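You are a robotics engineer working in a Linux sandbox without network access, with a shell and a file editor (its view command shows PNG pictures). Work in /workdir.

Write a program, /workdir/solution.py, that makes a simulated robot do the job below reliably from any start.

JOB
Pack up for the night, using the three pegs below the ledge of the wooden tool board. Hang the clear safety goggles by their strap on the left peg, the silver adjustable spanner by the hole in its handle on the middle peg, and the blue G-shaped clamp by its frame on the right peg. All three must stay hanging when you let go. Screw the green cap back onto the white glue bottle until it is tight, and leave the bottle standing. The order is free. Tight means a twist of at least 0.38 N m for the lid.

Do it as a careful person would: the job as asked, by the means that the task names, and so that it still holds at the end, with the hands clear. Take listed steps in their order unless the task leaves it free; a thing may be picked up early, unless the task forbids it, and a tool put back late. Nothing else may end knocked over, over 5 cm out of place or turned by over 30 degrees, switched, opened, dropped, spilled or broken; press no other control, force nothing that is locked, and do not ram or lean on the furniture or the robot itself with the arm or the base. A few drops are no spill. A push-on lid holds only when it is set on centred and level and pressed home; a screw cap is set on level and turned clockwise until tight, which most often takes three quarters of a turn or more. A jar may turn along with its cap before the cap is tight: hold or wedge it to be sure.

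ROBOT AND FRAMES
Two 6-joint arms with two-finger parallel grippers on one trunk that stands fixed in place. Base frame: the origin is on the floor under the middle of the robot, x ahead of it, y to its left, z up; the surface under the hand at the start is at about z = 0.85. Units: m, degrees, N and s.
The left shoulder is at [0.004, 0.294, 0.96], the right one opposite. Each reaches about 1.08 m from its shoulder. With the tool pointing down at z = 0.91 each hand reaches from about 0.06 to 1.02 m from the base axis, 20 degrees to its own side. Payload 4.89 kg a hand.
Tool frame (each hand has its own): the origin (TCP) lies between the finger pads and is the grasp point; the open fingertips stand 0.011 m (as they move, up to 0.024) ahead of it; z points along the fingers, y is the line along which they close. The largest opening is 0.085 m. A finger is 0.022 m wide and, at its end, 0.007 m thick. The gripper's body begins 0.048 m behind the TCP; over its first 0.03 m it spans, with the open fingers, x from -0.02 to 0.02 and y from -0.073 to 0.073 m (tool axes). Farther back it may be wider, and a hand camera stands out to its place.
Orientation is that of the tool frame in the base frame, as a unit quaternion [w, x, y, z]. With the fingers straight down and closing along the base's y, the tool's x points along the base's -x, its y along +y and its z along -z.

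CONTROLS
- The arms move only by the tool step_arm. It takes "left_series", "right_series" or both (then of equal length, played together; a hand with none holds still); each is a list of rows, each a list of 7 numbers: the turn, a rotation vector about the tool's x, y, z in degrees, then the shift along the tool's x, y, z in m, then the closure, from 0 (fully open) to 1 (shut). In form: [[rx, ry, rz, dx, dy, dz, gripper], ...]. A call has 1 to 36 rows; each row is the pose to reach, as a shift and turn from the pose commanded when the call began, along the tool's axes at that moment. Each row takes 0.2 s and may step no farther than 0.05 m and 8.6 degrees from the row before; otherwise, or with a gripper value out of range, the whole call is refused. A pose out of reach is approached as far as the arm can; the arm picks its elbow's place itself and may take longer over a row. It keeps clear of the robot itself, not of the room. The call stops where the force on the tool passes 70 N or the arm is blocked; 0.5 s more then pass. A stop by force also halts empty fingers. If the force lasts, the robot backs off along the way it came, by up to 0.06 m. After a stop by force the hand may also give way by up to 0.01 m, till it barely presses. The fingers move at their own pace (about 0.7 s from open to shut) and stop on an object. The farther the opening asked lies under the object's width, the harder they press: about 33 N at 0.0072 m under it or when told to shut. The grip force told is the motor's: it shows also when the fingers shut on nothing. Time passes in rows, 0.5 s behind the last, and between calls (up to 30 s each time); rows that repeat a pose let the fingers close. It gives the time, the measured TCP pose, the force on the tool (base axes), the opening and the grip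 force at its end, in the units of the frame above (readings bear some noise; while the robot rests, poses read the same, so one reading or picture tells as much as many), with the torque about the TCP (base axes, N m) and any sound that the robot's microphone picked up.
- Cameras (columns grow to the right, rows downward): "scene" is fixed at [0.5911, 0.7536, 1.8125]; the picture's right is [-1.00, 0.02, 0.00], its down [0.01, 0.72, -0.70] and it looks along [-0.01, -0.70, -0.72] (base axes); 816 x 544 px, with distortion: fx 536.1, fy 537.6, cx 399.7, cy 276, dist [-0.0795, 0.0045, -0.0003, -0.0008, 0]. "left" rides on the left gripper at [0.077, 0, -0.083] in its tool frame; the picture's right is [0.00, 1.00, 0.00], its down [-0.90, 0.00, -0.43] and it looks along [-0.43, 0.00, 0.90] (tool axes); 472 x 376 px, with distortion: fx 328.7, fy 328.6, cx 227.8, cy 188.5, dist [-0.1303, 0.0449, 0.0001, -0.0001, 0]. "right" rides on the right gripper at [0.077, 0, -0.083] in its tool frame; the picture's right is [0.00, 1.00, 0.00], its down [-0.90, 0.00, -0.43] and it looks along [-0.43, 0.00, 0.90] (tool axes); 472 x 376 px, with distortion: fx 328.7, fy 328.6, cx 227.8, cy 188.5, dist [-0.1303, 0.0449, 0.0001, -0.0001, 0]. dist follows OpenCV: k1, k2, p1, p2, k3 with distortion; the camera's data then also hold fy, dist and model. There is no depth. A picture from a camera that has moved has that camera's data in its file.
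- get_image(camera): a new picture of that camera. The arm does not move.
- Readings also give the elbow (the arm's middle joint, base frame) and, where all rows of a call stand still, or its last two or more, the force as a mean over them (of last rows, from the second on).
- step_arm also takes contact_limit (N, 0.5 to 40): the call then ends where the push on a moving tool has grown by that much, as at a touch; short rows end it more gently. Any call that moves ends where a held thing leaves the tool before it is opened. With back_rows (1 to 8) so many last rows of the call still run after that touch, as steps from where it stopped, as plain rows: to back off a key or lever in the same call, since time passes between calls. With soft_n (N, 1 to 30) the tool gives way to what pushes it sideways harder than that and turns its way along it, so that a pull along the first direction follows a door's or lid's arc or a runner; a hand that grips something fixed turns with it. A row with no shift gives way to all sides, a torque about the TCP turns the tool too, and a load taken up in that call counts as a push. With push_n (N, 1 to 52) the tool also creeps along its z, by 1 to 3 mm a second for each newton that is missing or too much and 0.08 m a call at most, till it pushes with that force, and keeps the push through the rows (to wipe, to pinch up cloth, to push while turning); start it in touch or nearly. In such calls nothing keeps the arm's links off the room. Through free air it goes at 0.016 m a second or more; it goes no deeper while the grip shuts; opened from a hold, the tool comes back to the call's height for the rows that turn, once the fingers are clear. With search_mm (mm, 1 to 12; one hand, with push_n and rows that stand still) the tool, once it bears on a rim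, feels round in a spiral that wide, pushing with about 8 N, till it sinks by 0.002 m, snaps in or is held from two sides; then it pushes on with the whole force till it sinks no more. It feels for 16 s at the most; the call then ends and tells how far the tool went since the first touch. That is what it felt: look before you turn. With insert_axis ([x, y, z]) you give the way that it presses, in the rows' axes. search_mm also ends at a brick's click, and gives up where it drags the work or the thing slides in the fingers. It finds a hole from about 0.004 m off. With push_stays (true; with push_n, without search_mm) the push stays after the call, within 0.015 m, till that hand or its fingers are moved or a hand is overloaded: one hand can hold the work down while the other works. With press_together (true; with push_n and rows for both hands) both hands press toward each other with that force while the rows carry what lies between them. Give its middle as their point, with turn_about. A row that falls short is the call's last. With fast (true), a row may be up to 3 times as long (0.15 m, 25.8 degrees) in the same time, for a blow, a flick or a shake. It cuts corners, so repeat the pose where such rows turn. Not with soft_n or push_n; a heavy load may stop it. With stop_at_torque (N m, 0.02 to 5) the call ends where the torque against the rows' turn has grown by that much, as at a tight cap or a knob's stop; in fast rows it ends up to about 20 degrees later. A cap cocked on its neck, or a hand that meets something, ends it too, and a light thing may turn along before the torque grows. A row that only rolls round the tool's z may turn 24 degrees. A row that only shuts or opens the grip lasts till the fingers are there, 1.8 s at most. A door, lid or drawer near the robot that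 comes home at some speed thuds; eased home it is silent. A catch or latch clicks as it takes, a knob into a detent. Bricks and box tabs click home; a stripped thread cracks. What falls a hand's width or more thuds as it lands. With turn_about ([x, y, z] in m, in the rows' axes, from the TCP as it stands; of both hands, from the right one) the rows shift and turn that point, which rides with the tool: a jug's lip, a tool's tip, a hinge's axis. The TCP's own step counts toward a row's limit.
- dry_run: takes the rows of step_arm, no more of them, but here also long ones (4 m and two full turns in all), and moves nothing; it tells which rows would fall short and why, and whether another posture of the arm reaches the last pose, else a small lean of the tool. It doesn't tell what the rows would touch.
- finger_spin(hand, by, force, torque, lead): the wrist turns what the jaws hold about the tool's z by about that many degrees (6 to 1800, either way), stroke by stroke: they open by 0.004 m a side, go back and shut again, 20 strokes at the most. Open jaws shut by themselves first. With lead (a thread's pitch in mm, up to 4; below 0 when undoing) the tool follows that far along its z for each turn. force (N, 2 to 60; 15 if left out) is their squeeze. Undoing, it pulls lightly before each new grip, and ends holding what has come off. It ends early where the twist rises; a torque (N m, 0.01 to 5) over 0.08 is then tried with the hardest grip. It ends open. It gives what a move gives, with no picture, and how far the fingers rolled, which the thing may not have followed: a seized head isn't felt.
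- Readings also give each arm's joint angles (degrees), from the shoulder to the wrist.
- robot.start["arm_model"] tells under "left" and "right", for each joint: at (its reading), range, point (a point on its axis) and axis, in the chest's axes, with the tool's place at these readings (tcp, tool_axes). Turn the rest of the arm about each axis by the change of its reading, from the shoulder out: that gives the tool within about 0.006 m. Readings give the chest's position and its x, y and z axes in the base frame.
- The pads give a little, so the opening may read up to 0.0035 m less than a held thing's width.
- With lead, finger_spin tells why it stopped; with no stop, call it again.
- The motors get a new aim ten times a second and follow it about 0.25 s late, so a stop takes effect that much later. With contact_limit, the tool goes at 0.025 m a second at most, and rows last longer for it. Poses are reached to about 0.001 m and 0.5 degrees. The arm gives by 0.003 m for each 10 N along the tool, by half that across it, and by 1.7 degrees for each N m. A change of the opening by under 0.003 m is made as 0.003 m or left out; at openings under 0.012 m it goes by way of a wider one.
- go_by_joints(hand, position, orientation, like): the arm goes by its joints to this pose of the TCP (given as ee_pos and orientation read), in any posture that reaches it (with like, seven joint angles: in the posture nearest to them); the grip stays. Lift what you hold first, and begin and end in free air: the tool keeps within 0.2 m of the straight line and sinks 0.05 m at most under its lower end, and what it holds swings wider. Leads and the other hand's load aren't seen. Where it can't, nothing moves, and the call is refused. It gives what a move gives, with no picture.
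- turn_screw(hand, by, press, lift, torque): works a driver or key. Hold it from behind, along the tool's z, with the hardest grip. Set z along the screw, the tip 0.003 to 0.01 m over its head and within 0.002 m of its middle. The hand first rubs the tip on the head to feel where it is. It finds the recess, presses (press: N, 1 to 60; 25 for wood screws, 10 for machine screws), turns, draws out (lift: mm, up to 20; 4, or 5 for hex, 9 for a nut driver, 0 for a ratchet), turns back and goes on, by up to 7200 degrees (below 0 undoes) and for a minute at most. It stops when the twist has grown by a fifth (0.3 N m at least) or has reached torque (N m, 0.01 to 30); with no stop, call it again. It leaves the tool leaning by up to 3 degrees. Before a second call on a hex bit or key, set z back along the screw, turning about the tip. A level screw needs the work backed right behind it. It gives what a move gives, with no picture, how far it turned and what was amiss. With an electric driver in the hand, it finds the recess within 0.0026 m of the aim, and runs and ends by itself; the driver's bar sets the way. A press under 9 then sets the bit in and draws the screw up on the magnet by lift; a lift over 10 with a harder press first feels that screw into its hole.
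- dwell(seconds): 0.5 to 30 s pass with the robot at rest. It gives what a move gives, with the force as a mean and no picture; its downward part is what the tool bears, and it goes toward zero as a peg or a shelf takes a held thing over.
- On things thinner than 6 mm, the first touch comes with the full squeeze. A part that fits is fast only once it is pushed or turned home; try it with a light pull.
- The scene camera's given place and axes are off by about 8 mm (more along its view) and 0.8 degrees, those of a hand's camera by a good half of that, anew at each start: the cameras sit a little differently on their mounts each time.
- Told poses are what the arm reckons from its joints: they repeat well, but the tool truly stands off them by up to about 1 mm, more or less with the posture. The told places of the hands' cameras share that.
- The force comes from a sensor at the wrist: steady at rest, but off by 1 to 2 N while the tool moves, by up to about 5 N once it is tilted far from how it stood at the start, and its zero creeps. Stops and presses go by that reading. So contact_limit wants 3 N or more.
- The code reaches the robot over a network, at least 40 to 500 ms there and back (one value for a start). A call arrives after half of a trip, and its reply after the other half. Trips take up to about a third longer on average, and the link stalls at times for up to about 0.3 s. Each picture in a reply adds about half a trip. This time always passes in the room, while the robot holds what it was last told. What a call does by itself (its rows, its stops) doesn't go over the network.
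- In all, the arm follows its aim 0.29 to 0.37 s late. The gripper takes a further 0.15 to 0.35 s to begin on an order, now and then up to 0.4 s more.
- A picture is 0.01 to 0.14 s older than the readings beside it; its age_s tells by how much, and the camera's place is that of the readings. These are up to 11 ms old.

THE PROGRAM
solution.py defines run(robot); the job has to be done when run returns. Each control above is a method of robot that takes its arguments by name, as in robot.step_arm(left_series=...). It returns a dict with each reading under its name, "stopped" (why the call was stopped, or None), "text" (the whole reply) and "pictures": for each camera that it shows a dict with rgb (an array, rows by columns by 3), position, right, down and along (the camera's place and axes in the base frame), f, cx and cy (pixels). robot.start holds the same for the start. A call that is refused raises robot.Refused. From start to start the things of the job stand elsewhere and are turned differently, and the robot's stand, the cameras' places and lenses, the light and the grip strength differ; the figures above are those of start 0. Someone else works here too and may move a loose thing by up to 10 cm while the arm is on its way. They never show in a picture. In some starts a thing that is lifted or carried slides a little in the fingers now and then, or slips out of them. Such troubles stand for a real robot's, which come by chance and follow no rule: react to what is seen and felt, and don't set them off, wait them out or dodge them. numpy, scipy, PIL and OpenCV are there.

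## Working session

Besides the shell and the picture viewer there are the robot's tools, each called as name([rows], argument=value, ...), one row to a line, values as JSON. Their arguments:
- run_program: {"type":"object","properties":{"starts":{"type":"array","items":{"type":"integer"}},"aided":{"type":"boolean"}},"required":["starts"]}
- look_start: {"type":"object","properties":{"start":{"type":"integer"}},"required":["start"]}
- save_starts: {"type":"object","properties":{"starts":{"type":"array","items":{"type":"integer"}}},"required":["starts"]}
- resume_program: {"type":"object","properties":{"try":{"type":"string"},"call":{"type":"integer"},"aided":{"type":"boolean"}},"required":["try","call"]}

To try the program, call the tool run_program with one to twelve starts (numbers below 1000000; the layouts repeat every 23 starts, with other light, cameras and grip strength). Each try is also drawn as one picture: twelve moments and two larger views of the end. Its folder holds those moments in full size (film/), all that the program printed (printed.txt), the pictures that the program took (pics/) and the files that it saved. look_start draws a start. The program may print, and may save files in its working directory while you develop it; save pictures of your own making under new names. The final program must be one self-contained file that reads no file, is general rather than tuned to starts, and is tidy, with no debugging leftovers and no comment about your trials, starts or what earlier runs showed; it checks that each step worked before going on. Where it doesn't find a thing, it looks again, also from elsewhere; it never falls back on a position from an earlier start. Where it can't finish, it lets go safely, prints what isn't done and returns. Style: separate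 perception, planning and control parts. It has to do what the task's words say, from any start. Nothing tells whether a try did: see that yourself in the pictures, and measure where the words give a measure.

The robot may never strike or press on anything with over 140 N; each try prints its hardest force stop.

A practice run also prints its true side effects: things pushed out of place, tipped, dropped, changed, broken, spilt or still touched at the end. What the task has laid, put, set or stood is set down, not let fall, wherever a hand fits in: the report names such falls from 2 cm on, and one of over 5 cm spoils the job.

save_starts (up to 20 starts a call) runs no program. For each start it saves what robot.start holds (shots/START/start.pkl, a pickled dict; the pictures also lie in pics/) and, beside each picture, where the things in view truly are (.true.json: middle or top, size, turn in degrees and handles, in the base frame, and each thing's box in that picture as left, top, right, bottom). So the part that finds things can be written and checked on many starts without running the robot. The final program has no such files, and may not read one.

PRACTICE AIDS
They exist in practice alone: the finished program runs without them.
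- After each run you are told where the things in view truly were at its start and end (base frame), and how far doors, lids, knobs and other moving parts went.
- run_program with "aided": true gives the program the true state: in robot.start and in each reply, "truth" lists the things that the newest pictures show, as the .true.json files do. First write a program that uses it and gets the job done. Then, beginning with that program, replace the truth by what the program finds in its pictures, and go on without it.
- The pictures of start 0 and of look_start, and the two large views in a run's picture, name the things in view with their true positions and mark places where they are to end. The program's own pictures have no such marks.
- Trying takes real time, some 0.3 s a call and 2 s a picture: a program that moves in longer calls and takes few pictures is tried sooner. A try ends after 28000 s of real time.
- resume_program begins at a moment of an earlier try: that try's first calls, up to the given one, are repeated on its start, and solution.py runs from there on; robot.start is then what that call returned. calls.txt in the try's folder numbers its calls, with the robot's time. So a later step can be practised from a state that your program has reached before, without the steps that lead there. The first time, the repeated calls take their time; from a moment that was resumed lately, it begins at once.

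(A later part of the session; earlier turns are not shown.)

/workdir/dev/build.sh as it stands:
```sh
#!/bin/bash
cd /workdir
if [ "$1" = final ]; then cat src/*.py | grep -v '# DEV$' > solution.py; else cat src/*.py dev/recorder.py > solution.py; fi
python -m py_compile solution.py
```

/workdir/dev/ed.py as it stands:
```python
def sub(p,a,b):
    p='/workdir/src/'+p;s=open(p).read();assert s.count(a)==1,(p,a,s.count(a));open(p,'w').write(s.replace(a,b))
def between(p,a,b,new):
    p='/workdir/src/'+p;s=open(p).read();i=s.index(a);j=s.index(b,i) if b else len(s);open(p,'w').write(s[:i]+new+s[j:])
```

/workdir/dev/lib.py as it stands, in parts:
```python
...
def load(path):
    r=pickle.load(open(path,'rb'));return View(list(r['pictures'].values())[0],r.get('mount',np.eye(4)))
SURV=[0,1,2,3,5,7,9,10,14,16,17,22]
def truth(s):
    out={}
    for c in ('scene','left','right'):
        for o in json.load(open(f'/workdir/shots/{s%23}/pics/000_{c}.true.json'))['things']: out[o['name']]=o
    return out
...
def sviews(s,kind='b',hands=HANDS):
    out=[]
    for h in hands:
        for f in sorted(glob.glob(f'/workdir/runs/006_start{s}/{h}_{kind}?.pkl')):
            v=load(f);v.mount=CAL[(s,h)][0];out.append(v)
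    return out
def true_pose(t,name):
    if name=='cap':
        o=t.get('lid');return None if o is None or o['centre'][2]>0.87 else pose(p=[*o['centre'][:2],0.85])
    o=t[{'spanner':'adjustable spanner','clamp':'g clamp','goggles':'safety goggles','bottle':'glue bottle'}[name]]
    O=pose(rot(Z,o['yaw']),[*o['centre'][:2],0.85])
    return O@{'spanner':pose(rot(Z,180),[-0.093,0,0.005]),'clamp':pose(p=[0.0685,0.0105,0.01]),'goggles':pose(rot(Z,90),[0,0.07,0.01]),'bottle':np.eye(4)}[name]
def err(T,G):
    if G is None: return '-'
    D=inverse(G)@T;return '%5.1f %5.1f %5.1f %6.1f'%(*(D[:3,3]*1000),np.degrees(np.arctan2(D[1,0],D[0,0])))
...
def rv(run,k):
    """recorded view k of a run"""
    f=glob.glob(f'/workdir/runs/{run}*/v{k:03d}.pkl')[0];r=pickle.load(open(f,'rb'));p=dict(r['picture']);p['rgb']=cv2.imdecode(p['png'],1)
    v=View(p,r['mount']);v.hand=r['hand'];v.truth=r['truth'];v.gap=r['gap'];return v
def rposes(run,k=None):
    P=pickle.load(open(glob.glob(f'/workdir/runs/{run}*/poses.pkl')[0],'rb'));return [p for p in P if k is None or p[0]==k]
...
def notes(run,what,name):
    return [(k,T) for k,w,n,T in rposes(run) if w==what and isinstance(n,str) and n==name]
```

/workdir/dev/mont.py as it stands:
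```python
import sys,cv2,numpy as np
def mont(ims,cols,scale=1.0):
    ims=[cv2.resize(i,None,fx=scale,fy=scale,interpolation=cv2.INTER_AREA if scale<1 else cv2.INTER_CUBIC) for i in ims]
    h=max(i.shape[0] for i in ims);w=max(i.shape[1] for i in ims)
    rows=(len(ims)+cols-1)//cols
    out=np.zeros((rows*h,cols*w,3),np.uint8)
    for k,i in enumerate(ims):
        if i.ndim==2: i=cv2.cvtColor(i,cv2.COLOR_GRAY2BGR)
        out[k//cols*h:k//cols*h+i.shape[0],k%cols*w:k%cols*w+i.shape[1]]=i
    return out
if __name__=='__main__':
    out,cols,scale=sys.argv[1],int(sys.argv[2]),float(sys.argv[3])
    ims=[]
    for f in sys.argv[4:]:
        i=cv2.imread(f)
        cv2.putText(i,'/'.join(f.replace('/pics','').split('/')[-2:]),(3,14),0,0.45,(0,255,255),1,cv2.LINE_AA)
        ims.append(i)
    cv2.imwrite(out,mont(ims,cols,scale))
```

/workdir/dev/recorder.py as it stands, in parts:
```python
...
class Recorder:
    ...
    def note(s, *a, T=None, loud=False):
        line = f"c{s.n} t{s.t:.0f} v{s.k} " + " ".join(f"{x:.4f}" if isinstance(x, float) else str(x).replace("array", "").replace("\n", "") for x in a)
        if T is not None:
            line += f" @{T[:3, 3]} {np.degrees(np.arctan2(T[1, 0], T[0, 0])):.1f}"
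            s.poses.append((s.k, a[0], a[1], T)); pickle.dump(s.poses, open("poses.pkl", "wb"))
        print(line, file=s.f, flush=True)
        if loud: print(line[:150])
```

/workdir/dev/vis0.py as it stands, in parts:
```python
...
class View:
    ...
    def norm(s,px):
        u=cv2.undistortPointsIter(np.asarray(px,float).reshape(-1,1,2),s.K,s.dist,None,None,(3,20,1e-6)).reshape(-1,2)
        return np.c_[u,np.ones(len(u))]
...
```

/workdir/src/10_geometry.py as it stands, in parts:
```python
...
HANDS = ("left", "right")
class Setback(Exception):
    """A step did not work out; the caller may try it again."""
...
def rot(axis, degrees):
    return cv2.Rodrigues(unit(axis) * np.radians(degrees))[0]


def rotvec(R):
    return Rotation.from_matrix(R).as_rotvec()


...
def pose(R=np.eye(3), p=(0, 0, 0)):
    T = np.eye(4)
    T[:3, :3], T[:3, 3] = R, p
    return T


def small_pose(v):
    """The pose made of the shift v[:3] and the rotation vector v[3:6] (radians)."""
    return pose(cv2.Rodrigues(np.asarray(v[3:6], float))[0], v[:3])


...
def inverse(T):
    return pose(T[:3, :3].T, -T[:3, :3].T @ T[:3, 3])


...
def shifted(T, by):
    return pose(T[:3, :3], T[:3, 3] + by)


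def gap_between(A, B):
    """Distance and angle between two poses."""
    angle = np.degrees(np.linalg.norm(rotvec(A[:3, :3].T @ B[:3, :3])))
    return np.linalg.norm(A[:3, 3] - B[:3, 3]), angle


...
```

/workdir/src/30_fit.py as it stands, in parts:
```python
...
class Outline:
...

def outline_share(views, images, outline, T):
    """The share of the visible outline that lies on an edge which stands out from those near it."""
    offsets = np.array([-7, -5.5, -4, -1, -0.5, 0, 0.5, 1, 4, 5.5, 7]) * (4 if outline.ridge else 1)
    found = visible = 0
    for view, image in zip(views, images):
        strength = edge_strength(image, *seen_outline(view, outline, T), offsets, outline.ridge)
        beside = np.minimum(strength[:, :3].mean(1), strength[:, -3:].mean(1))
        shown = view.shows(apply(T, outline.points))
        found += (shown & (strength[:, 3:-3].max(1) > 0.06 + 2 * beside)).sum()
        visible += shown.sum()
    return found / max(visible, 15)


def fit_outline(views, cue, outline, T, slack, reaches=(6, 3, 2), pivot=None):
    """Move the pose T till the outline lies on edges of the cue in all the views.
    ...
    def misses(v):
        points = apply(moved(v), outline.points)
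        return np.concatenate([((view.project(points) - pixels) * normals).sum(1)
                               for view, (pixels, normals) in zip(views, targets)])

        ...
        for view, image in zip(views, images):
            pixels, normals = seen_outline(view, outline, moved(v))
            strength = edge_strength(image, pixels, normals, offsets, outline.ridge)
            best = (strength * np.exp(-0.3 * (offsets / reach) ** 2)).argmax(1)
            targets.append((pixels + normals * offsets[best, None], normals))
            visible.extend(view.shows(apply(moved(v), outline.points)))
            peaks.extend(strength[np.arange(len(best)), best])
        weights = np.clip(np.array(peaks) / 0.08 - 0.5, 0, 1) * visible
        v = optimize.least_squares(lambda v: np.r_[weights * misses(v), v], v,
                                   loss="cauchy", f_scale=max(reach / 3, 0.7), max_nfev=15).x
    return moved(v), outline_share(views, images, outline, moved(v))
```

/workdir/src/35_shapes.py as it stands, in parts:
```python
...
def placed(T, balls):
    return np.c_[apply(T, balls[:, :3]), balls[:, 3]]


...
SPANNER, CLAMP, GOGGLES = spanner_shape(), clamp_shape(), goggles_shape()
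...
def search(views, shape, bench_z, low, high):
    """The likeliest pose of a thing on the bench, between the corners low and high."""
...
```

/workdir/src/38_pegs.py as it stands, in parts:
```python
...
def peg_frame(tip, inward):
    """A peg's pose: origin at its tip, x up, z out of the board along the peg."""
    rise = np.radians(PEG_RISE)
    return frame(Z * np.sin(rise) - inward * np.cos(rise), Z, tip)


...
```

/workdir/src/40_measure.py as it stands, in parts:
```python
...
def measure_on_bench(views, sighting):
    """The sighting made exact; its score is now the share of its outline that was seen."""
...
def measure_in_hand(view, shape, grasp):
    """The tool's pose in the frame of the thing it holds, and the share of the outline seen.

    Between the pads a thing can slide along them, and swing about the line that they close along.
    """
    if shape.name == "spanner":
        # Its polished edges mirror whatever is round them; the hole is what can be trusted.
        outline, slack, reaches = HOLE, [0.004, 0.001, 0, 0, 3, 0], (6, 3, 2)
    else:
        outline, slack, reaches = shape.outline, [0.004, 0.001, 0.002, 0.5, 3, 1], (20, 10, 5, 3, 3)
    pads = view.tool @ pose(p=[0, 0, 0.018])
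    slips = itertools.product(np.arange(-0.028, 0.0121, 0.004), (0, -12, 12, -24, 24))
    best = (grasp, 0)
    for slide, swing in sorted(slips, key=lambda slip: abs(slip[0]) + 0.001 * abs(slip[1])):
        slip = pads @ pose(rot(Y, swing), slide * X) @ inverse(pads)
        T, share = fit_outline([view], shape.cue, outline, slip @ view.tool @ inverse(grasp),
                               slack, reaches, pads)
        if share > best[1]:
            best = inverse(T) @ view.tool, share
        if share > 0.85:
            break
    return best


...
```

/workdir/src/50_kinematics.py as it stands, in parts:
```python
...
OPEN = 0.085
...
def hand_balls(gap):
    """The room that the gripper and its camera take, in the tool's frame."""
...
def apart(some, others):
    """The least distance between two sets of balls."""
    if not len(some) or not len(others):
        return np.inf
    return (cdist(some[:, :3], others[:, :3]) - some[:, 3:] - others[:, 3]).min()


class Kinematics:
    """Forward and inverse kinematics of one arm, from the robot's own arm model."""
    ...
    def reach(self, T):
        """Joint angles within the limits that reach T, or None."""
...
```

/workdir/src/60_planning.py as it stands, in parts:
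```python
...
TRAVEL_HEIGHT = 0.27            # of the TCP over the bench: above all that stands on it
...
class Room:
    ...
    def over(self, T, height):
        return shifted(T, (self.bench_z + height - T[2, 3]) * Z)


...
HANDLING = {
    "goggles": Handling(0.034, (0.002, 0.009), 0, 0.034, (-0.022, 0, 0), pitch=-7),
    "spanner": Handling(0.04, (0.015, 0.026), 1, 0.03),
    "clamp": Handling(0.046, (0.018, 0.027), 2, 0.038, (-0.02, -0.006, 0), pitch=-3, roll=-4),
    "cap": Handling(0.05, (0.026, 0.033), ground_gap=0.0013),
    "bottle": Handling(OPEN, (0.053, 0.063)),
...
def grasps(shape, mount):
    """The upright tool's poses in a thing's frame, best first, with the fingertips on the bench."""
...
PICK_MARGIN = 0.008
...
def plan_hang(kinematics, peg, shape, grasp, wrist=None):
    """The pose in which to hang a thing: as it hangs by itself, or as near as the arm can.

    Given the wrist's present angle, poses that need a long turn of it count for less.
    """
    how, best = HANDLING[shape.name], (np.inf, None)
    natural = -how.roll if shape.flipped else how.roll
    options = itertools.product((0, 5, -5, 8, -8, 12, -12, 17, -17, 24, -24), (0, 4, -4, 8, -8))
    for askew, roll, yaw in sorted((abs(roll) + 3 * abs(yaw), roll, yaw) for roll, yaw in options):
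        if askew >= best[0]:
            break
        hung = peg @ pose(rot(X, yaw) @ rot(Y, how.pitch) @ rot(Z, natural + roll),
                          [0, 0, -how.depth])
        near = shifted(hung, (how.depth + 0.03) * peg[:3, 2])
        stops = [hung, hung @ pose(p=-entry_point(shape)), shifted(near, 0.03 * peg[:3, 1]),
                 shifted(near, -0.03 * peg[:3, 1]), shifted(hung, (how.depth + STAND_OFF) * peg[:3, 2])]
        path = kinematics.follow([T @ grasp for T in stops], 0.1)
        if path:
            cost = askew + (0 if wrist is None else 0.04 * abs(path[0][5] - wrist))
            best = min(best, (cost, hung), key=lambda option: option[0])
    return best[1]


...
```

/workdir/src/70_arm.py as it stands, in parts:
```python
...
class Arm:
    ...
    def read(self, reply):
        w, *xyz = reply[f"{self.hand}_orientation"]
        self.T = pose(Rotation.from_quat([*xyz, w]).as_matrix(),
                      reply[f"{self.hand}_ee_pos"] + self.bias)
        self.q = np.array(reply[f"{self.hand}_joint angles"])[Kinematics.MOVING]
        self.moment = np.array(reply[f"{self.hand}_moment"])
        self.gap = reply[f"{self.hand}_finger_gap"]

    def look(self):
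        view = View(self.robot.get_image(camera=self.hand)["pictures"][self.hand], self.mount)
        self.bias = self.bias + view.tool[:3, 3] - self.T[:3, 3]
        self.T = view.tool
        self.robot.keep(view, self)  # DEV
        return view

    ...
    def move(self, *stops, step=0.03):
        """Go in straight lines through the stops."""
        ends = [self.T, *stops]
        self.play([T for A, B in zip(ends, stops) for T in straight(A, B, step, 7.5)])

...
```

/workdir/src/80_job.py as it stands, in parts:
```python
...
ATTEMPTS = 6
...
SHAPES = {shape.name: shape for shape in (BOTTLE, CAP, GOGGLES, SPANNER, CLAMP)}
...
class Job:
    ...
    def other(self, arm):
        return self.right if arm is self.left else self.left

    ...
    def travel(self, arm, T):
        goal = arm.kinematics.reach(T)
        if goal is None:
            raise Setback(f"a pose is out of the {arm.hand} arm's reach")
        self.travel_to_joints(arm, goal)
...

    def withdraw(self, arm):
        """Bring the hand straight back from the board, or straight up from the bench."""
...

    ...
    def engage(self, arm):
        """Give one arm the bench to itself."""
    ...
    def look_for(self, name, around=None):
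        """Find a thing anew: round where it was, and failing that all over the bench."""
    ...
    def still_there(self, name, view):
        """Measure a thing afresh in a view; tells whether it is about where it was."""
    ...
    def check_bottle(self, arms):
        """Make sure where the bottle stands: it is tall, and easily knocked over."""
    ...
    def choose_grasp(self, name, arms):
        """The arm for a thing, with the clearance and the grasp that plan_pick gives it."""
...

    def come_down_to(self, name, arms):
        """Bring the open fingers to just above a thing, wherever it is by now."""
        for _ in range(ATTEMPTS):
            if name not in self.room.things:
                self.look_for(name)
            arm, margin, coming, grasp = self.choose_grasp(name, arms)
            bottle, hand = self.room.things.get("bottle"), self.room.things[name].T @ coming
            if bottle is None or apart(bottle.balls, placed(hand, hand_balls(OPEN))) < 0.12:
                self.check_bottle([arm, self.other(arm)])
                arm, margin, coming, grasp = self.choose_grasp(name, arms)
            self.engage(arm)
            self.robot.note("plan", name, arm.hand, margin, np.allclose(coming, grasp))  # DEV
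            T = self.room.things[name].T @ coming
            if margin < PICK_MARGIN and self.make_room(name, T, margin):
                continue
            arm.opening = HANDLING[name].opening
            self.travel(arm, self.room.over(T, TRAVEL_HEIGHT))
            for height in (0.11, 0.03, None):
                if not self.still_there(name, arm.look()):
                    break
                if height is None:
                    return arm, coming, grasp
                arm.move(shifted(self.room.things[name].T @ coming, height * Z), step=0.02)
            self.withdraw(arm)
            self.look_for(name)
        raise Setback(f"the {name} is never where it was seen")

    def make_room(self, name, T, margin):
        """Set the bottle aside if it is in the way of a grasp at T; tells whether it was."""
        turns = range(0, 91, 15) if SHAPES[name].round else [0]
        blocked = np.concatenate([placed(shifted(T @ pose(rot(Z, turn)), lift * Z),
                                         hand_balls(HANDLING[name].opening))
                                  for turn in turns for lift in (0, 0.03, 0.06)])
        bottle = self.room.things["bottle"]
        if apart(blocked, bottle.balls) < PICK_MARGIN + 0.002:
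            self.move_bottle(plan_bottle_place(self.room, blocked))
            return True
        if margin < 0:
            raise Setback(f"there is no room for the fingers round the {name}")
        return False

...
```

```bash
cd /workdir; python - <<'EOF'
exec(open('/workdir/dev/ed.py').read())
sub('30_fit.py','''        v = optimize.least_squares(lambda v: np.r_[weights * misses(v), v], v,
                                   loss="cauchy", f_scale=max(reach / 3, 0.7), max_nfev=15).x
''','''        scale = max(reach / 3, 0.7)
        v = optimize.least_squares(lambda v: np.r_[tempered(weights * misses(v), scale), v], v,
                                   max_nfev=15).x
''')
sub('30_fit.py','''def outline_share(''','''def tempered(misses, scale):
    """Misses for a least squares fit in which those far above the scale hardly count."""
    return np.sign(misses) * scale * np.sqrt(np.log1p((misses / scale) ** 2))


def outline_share(''')
sub('40_measure.py','''        T, share = fit_outline([view], shape.cue, outline, slip @ view.tool @ inverse(grasp),
                               slack, reaches, pads)
        if share > best[1]:
            best = inverse(T) @ view.tool, share
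        if share > 0.85:
            break
''','''        guess = slip @ view.tool @ inverse(grasp)
        T, share = fit_outline([view], shape.cue, outline, guess, slack, reaches, pads)
        if share > best[1] and gap_between(T, guess)[1] < 12:
            best = inverse(T) @ view.tool, share
        if best[1] > 0.85:
            break
''')
between('80_job.py','    def come_down_to(','    def make_room','''    def come_down_to(self, name, arms):
        """Bring the open fingers to just above a thing, wherever it is by now."""
        confirmed = False       # it was doubted once, and a new search found it in the same place
        for _ in range(ATTEMPTS):
            if name not in self.room.things:
                self.look_for(name)
            arm, margin, coming, grasp = self.choose_grasp(name, arms)
            bottle, hand = self.room.things.get("bottle"), self.room.things[name].T @ coming
            if bottle is None or apart(bottle.balls, placed(hand, hand_balls(OPEN))) < 0.12:
                self.check_bottle([arm, self.other(arm)])
                arm, margin, coming, grasp = self.choose_grasp(name, arms)
            self.engage(arm)
            self.robot.note("plan", name, arm.hand, margin, np.allclose(coming, grasp))  # DEV
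            T = self.room.things[name].T @ coming
            if margin < PICK_MARGIN and self.make_room(name, T, margin):
                continue
            arm.opening = HANDLING[name].opening
            self.travel(arm, self.room.over(T, TRAVEL_HEIGHT))
            for height in (0.11, 0.03, None):
                if not self.still_there(name, arm.look()) and not confirmed:
                    break
                if height is None:
                    return arm, coming, grasp
                arm.move(shifted(self.room.things[name].T @ coming, height * Z), step=0.02)
            doubted = self.room.things[name]
            self.withdraw(arm)
            self.look_for(name)
            confirmed = np.linalg.norm(self.room.things[name].middle - doubted.middle) < 0.006
        raise Setback(f"the {name} is never where it was seen")

''')
EOF
python - <<'EOF'
exec(open('/workdir/dev/lib.py').read())
for run,k,k0,D in (('014_start5',37,36,([0.0057,-0.0016,-0.0107],[-0.0025,-10.3995,0.5024])),('014_start1',169,168,([0.0047,0.0007,-0.0092],[-0.0561,-9.6362,-0.9537])),('014_start9',48,47,([0.0054,-0.0016,-0.01],[-0.0155,-13.8261,0.8856]))):
    v=rv(run,k);T=rposes(run,k)[0][3]
    new=inverse(T)@v.tool;old=new@inverse(small_pose(np.r_[D[0],np.radians(D[1])]))
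    for kk,_ in notes(run,'inhand','spanner')[:3]:
        v=rv(run,kk);t=time.time();g,sh=measure_in_hand(v,SPANNER,old);E=inverse(old)@g
        g2,sh2=measure_in_hand(v,SPANNER,shifted(old,-0.015*X));E2=inverse(old)@g2
        print(run,kk,'%.2f'%sh,E[:3,3],'%.1f'%np.degrees(rotvec(E[:3,:3]))[1],round(time.time()-t,2),'| slid %.2f'%sh2,E2[:3,3],'%.1f'%np.degrees(rotvec(E2[:3,:3]))[1])
for k in (58,59,60,70):
  v=rv('014_start9',k);t=time.time();print(measure_in_hand(v,SPANNER,old)[1],time.time()-t)
for s in SURV:
    vs=sviews(s);t=truth(s)
    print(s,[ (n[:2],round(m.score,2),err(m.T,true_pose(t,n))) for n in ('spanner','goggles') for m in [measure_on_bench(vs,search(vs,SHAPES[n],0.85,(0.15,-0.65),(0.7,0.55)))]])
EOF
python dev/plan_test.py | cut -c1-200
```

```text
014_start5 37 1.00 [-0.0003 -0.001   0.    ] 0.4 0.53 | slid 1.00 [ 0.0003 -0.001  -0.0018] -1.0
014_start5 38 1.00 [ 0.0002 -0.0009 -0.    ] -1.6 0.29 | slid 1.00 [ 0.0007 -0.0009 -0.0017] -2.7
014_start5 39 1.00 [ 0.0001 -0.001  -0.    ] -0.8 0.3 | slid 1.00 [ 0.0005 -0.001  -0.0018] -1.3
014_start1 169 1.00 [-0.0001 -0.0003 -0.    ] -1.1 0.32 | slid 1.00 [ 0.0003 -0.0003 -0.0017] -2.0
014_start1 170 1.00 [ 0.0001 -0.0002 -0.    ] -2.0 0.28 | slid 1.00 [ 0.0007 -0.0002 -0.0016] -3.5
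014_start1 171 1.00 [-0.0003 -0.0003 -0.    ] -0.7 0.25 | slid 1.00 [ 0.0002 -0.0003 -0.0018] -1.5
014_start9 48 1.00 [-0.0005 -0.0007 -0.    ] -2.9 0.26 | slid 1.00 [ 0.0001 -0.0007 -0.0017] -4.1
014_start9 49 1.00 [-0.0021 -0.0005 -0.0002] -3.4 0.29 | slid 1.00 [-0.0014 -0.0005 -0.0018] -5.2
014_start9 50 1.00 [-0.0023 -0.0006 -0.0001] -2.5 0.27 | slid 1.00 [-0.0016 -0.0006 -0.0018] -4.6
1.0 0.30785131454467773
0.5 2.510768175125122
0.3888888888888889 2.6360092163085938
0.6111111111111112 2.893799304962158
0 [('sp', np.float64(0.79), '  1.0   0.4   0.0   -0.3'), ('go', np.float64(0.98), '  1.3  -2.9   0.0   -1.8')]
1 [('sp', np.float64(0.83), '  1.5  -2.4   0.0   -0.3'), ('go', np.float64(0.99), '  2.5  -1.7   0.0   -1.6')]
2 [('sp', np.float64(0.8), ' -1.1   0.1   0.0    0.6'), ('go', np.float64(1.0), '  2.7  -2.9   0.0   -2.7')]
3 [('sp', np.float64(0.77), ' -1.9   0.3   0.0    0.1'), ('go', np.float64(1.0), '  1.0  -1.7   0.0   -1.7')]
5 [('sp', np.float64(0.8), ' -0.1  -1.5   0.0   -0.0'), ('go', np.float64(0.94), '  1.6  -1.3   0.0   -2.8')]
7 [('sp', np.float64(0.85), '  1.9  -1.0   0.0   -0.2'), ('go', np.float64(0.98), '  4.4  -3.8   0.0   -2.1')]
9 [('sp', np.float64(0.79), '  0.6  -1.5   0.0   -0.7'), ('go', np.float64(1.0), '  1.9  -0.6   0.0   -1.5')]
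10 [('sp', np.float64(0.78), '  0.7  -0.4   0.0    0.6'), ('go', np.float64(0.95), '  2.3  -3.1   0.0   -3.2')]
14 [('sp', np.float64(0.76), '  0.2  -0.9   0.0   -0.5'), ('go', np.float64(1.0), '  2.4  -0.5   0.0   -2.1')]
16 [('sp', np.float64(0.8), ' -0.1  -0.1   0.0    0.0'), ('go', np.float64(0.99), '  2.5  -2.8   0.0   -2.8')]
17 [('sp', np.float64(0.86), '  1.5  -0.7   0.0    0.1'), ('go', np.float64(0.99), '  2.4  -1.1   0.0   -1.5')]
22 [('sp', np.float64(0.8), '  2.1  -1.0   0.0   -0.6'), ('go', np.float64(1.0), '  3.5   0.0   0.0   -0.9')]
[5, 13, 8, 143, 83, 39, -1, -82, -131]
[5, 13, 8, 130, 62, 6, -17, -105, -152]
0 0.0 0.05 gol 211 r0,y0,e62 | [ 36  43  91 165  29 -56] | spl 78 r8,y0,e41 | spr 78 r12,y0,e21 | clr 16 r-9,y0,e52 | car 41 2s
1 0.0 0.05 gol 76 r0,y0,e62 | [ 29  39 102 177  31 -50] | spl 123 r8,y0,e41 | spr 70 r12,y0,e21 | clr 143 r-9,y0,e52 | car 54 2s
2 0.0 0.0 gol 151 r0,y0,e60 | [  26   25  102   86   34 -136] | spl 6 r8,y0,e30 | spr 6 r-8,y0,e30 | clr 122 r-9,y0,e57 | car 8 2s
3 0.05 0.05 gol 142 r0,y0,e47 | [  19   26  102   90   32 -132] | spl -12 r8,y0,e17 | spr -12 X | clr 124 r-9,y0,e34 | car -2 4s
4 0 0 gol 168 r0,y0,e60 | [  23   22  105   83   36 -141] | spl -2 r8,y0,e30 | spr -2 r-8,y0,e30 | clr 113 r-9,y0,e57 | car 42 1s
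5 0.0 0.0 gol 140 r0,y0,e60 | [ 29  40 101 176  31 -50] | spl 76 r8,y0,e30 | spr 68 r-8,y0,e30 | clr 117 r-9,y0,e57 | car 44 2s
6 0.0 0.0 gol 85 r0,y0,e60 | [ 29  40 101 176  31 -50] | spl 57 r8,y0,e30 | spr 57 r-8,y0,e30 | clr 76 r-9,y0,e57 | car 44 2s
7 -0.05 0.0 gol 106 r0,y0,e73 | [ 30  30 115 165  27 -68] | spl 56 r8,y0,e47 | spr 56 r-8,y0,e47 | clr 49 r-9,y0,e70 | car 5 2s
8 0.0 -0.05 gol 143 r0,y0,e58 | [  33   29   97   95   30 -126] | spl 60 r-12,y0,e21 | spr 49 r-8,y0,e41 | clr 109 r-9,y0,e60 | car -14 2s
9 0.0 -0.05 gol 174 r0,y0,e58 | [ 32  44  83 130  25 -86] | spl 117 r-12,y0,e21 | spr 85* r-8,y0,e41 | clr 119 r-9,y0,e60 | car 44 2s
10 -0.05 0.0 gol 110 r0,y0,e73 | [ 32  37 107 183  33 -47] | spl 72 r8,y0,e47 | spr 72 r-8,y0,e47 | clr 58 r-9,y0,e70 | car 44 2s
11 0.0 0.0 gol 71 r0,y0,e60 | [ 31  33 101 136  25 -89] | spl 122 r8,y0,e30 | spr 60 r-8,y0,e30 | clr 67 r-9,y0,e57 | car -18 1s
12 0.0 0.05 gol 182 r0,y0,e62 | [ 29  39 102 176  31 -50] | spl 152 r8,y0,e41 | spr 75 r12,y0,e21 | clr 76 r-9,y0,e52 | car 29 2s
13 0.0 -0.05 gol 164 r0,y0,e58 | [  27   28   95   74   41 -147] | spl 11 r-12,y0,e21 | spr 11 r-8,y0,e41 | clr 119 r-9,y0,e60 | car 40 2s
14 0.0 0.05 gol 87 r0,y0,e62 | [  20   23  105   80   39 -144] | spl -10 r8,y0,e41 | spr -10 r12,y0,e21 | clr 184* r-9,y0,e52 | car 24 2s
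15 0 0 gol 168 r0,y0,e60 | [ 31  36 103 161  27 -66] | spl 93 r8,y0,e30 | spr 86 r-8,y0,e30 | clr 97 r-9,y0,e57 | car 5 2s
16 0.05 -0.05 gol 163 r0,y0,e41 | [ 31  47  87 171  32 -48] | spl 61 X | spr 61 r-8,y0,e17 | clr 102 r-9,y0,e45 | car 44 4s
17 0.05 0.05 gol 121 r0,y0,e47 | [ 13  28 112 146  25 -84] | spl 27 r8,y0,e17 | spr 27 X | clr 71 r-9,y0,e34 | car 70 4s
18 0.0 -0.05 gol 90 r0,y0,e58 | [ 34  40  97 165  29 -59] | spl 62 r-12,y0,e21 | spr 62 r-8,y0,e41 | clr 98 r-9,y0,e60 | car 2 2s
19 0 0 gol 161 r0,y0,e60 | [ 20  30 115 166  27 -67] | spl 114 r8,y0,e30 | spr 78 r-8,y0,e30 | clr 28 r-9,y0,e57 | car 59 2s
20 0.05 0.05 gol 129 r0,y0,e47 | [ 18  30 106 132  25 -94] | spl 52 r8,y0,e17 | spr 52 X | clr 104 r-9,y0,e34 | car 30 4s
21 0.0 0.0 gol 169 r0,y0,e60 | [ 30  32 104 137  25 -89] | spl 123 r8,y0,e30 | spr 58 r-8,y0,e30 | clr 53 r-9,y0,e57 | car -29 2s
22 0 0 gol 62 r0,y0,e60 | [  36   26  100   85   34 -137] | spl 41 r8,y0,e30 | spr 41 r-8,y0,e30 | clr 44 r-9,y0,e57 | car -0 2s
```

```bash
cd /workdir; python - <<'EOF'
exec(open('/workdir/dev/ed.py').read())
sub('60_planning.py','''    options = itertools.product((0, 5, -5, 8, -8, 12, -12, 17, -17, 24, -24), (0, 4, -4, 8, -8))
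    for askew, roll, yaw in sorted((abs(roll) + 3 * abs(yaw), roll, yaw) for roll, yaw in options):
        if askew >= best[0]:
            break
        hung = peg @ pose(rot(X, yaw) @ rot(Y, how.pitch) @ rot(Z, natural + roll),
                          [0, 0, -how.depth])
''','''    options = itertools.product((0, 5, -5, 8, -8, 12, -12, 17, -17, 24, -24),
                                (0, 3, -3, 6, -6), (0, -3, -6))
    for askew, roll, yaw, pitch in sorted((abs(roll) + 3 * np.hypot(yaw, pitch), roll, yaw, pitch)
                                          for roll, yaw, pitch in options):
        if askew >= best[0]:
            break
        hung = peg @ pose(rot(X, yaw) @ rot(Y, how.pitch + pitch) @ rot(Z, natural + roll),
                          [0, 0, -how.depth])
''')
EOF
python - <<'EOF'
exec(open('/workdir/dev/lib.py').read())
st=pickle.load(open('shots/0/start.pkl','rb'));K={h:Kinematics(st,h) for h in HANDS}
g=grasps(SPANNER,np.eye(4))[0]
for x in (1.021,1.025,1.03,1.035):
    peg=peg_frame([x,0.05,1.2275],X);t=time.time();h=plan_hang(K['left'],peg,SPANNER,g,0)
    print(x,None if h is None else (np.degrees(rotvec((inverse(peg)@h)[:3,:3])),K['left'].reach(h@g)),time.time()-t)
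EOF
dev/build.sh
```

```text
1.021 (array([ 0., -0.,  8.]), array([  18.1981,   73.1254,   17.6747,  175.5419,  108.131 , -170.3548])) 0.20111393928527832
1.025 (array([ 0., -0.,  8.]), array([  18.1098,   74.87  ,   14.1135,  173.7278,  108.0428, -170.3633])) 0.2249009609222412
1.03 (array([ -0.,   0., -12.]), array([ 16.3347,  71.9081,  20.0265, 176.729 , 106.2755, 169.4672])) 0.6058461666107178
1.035 (array([ -0.,   0., -12.]), array([ 16.235 ,  73.8954,  15.9804, 174.6728, 106.1761, 169.4578])) 0.731823205947876
```

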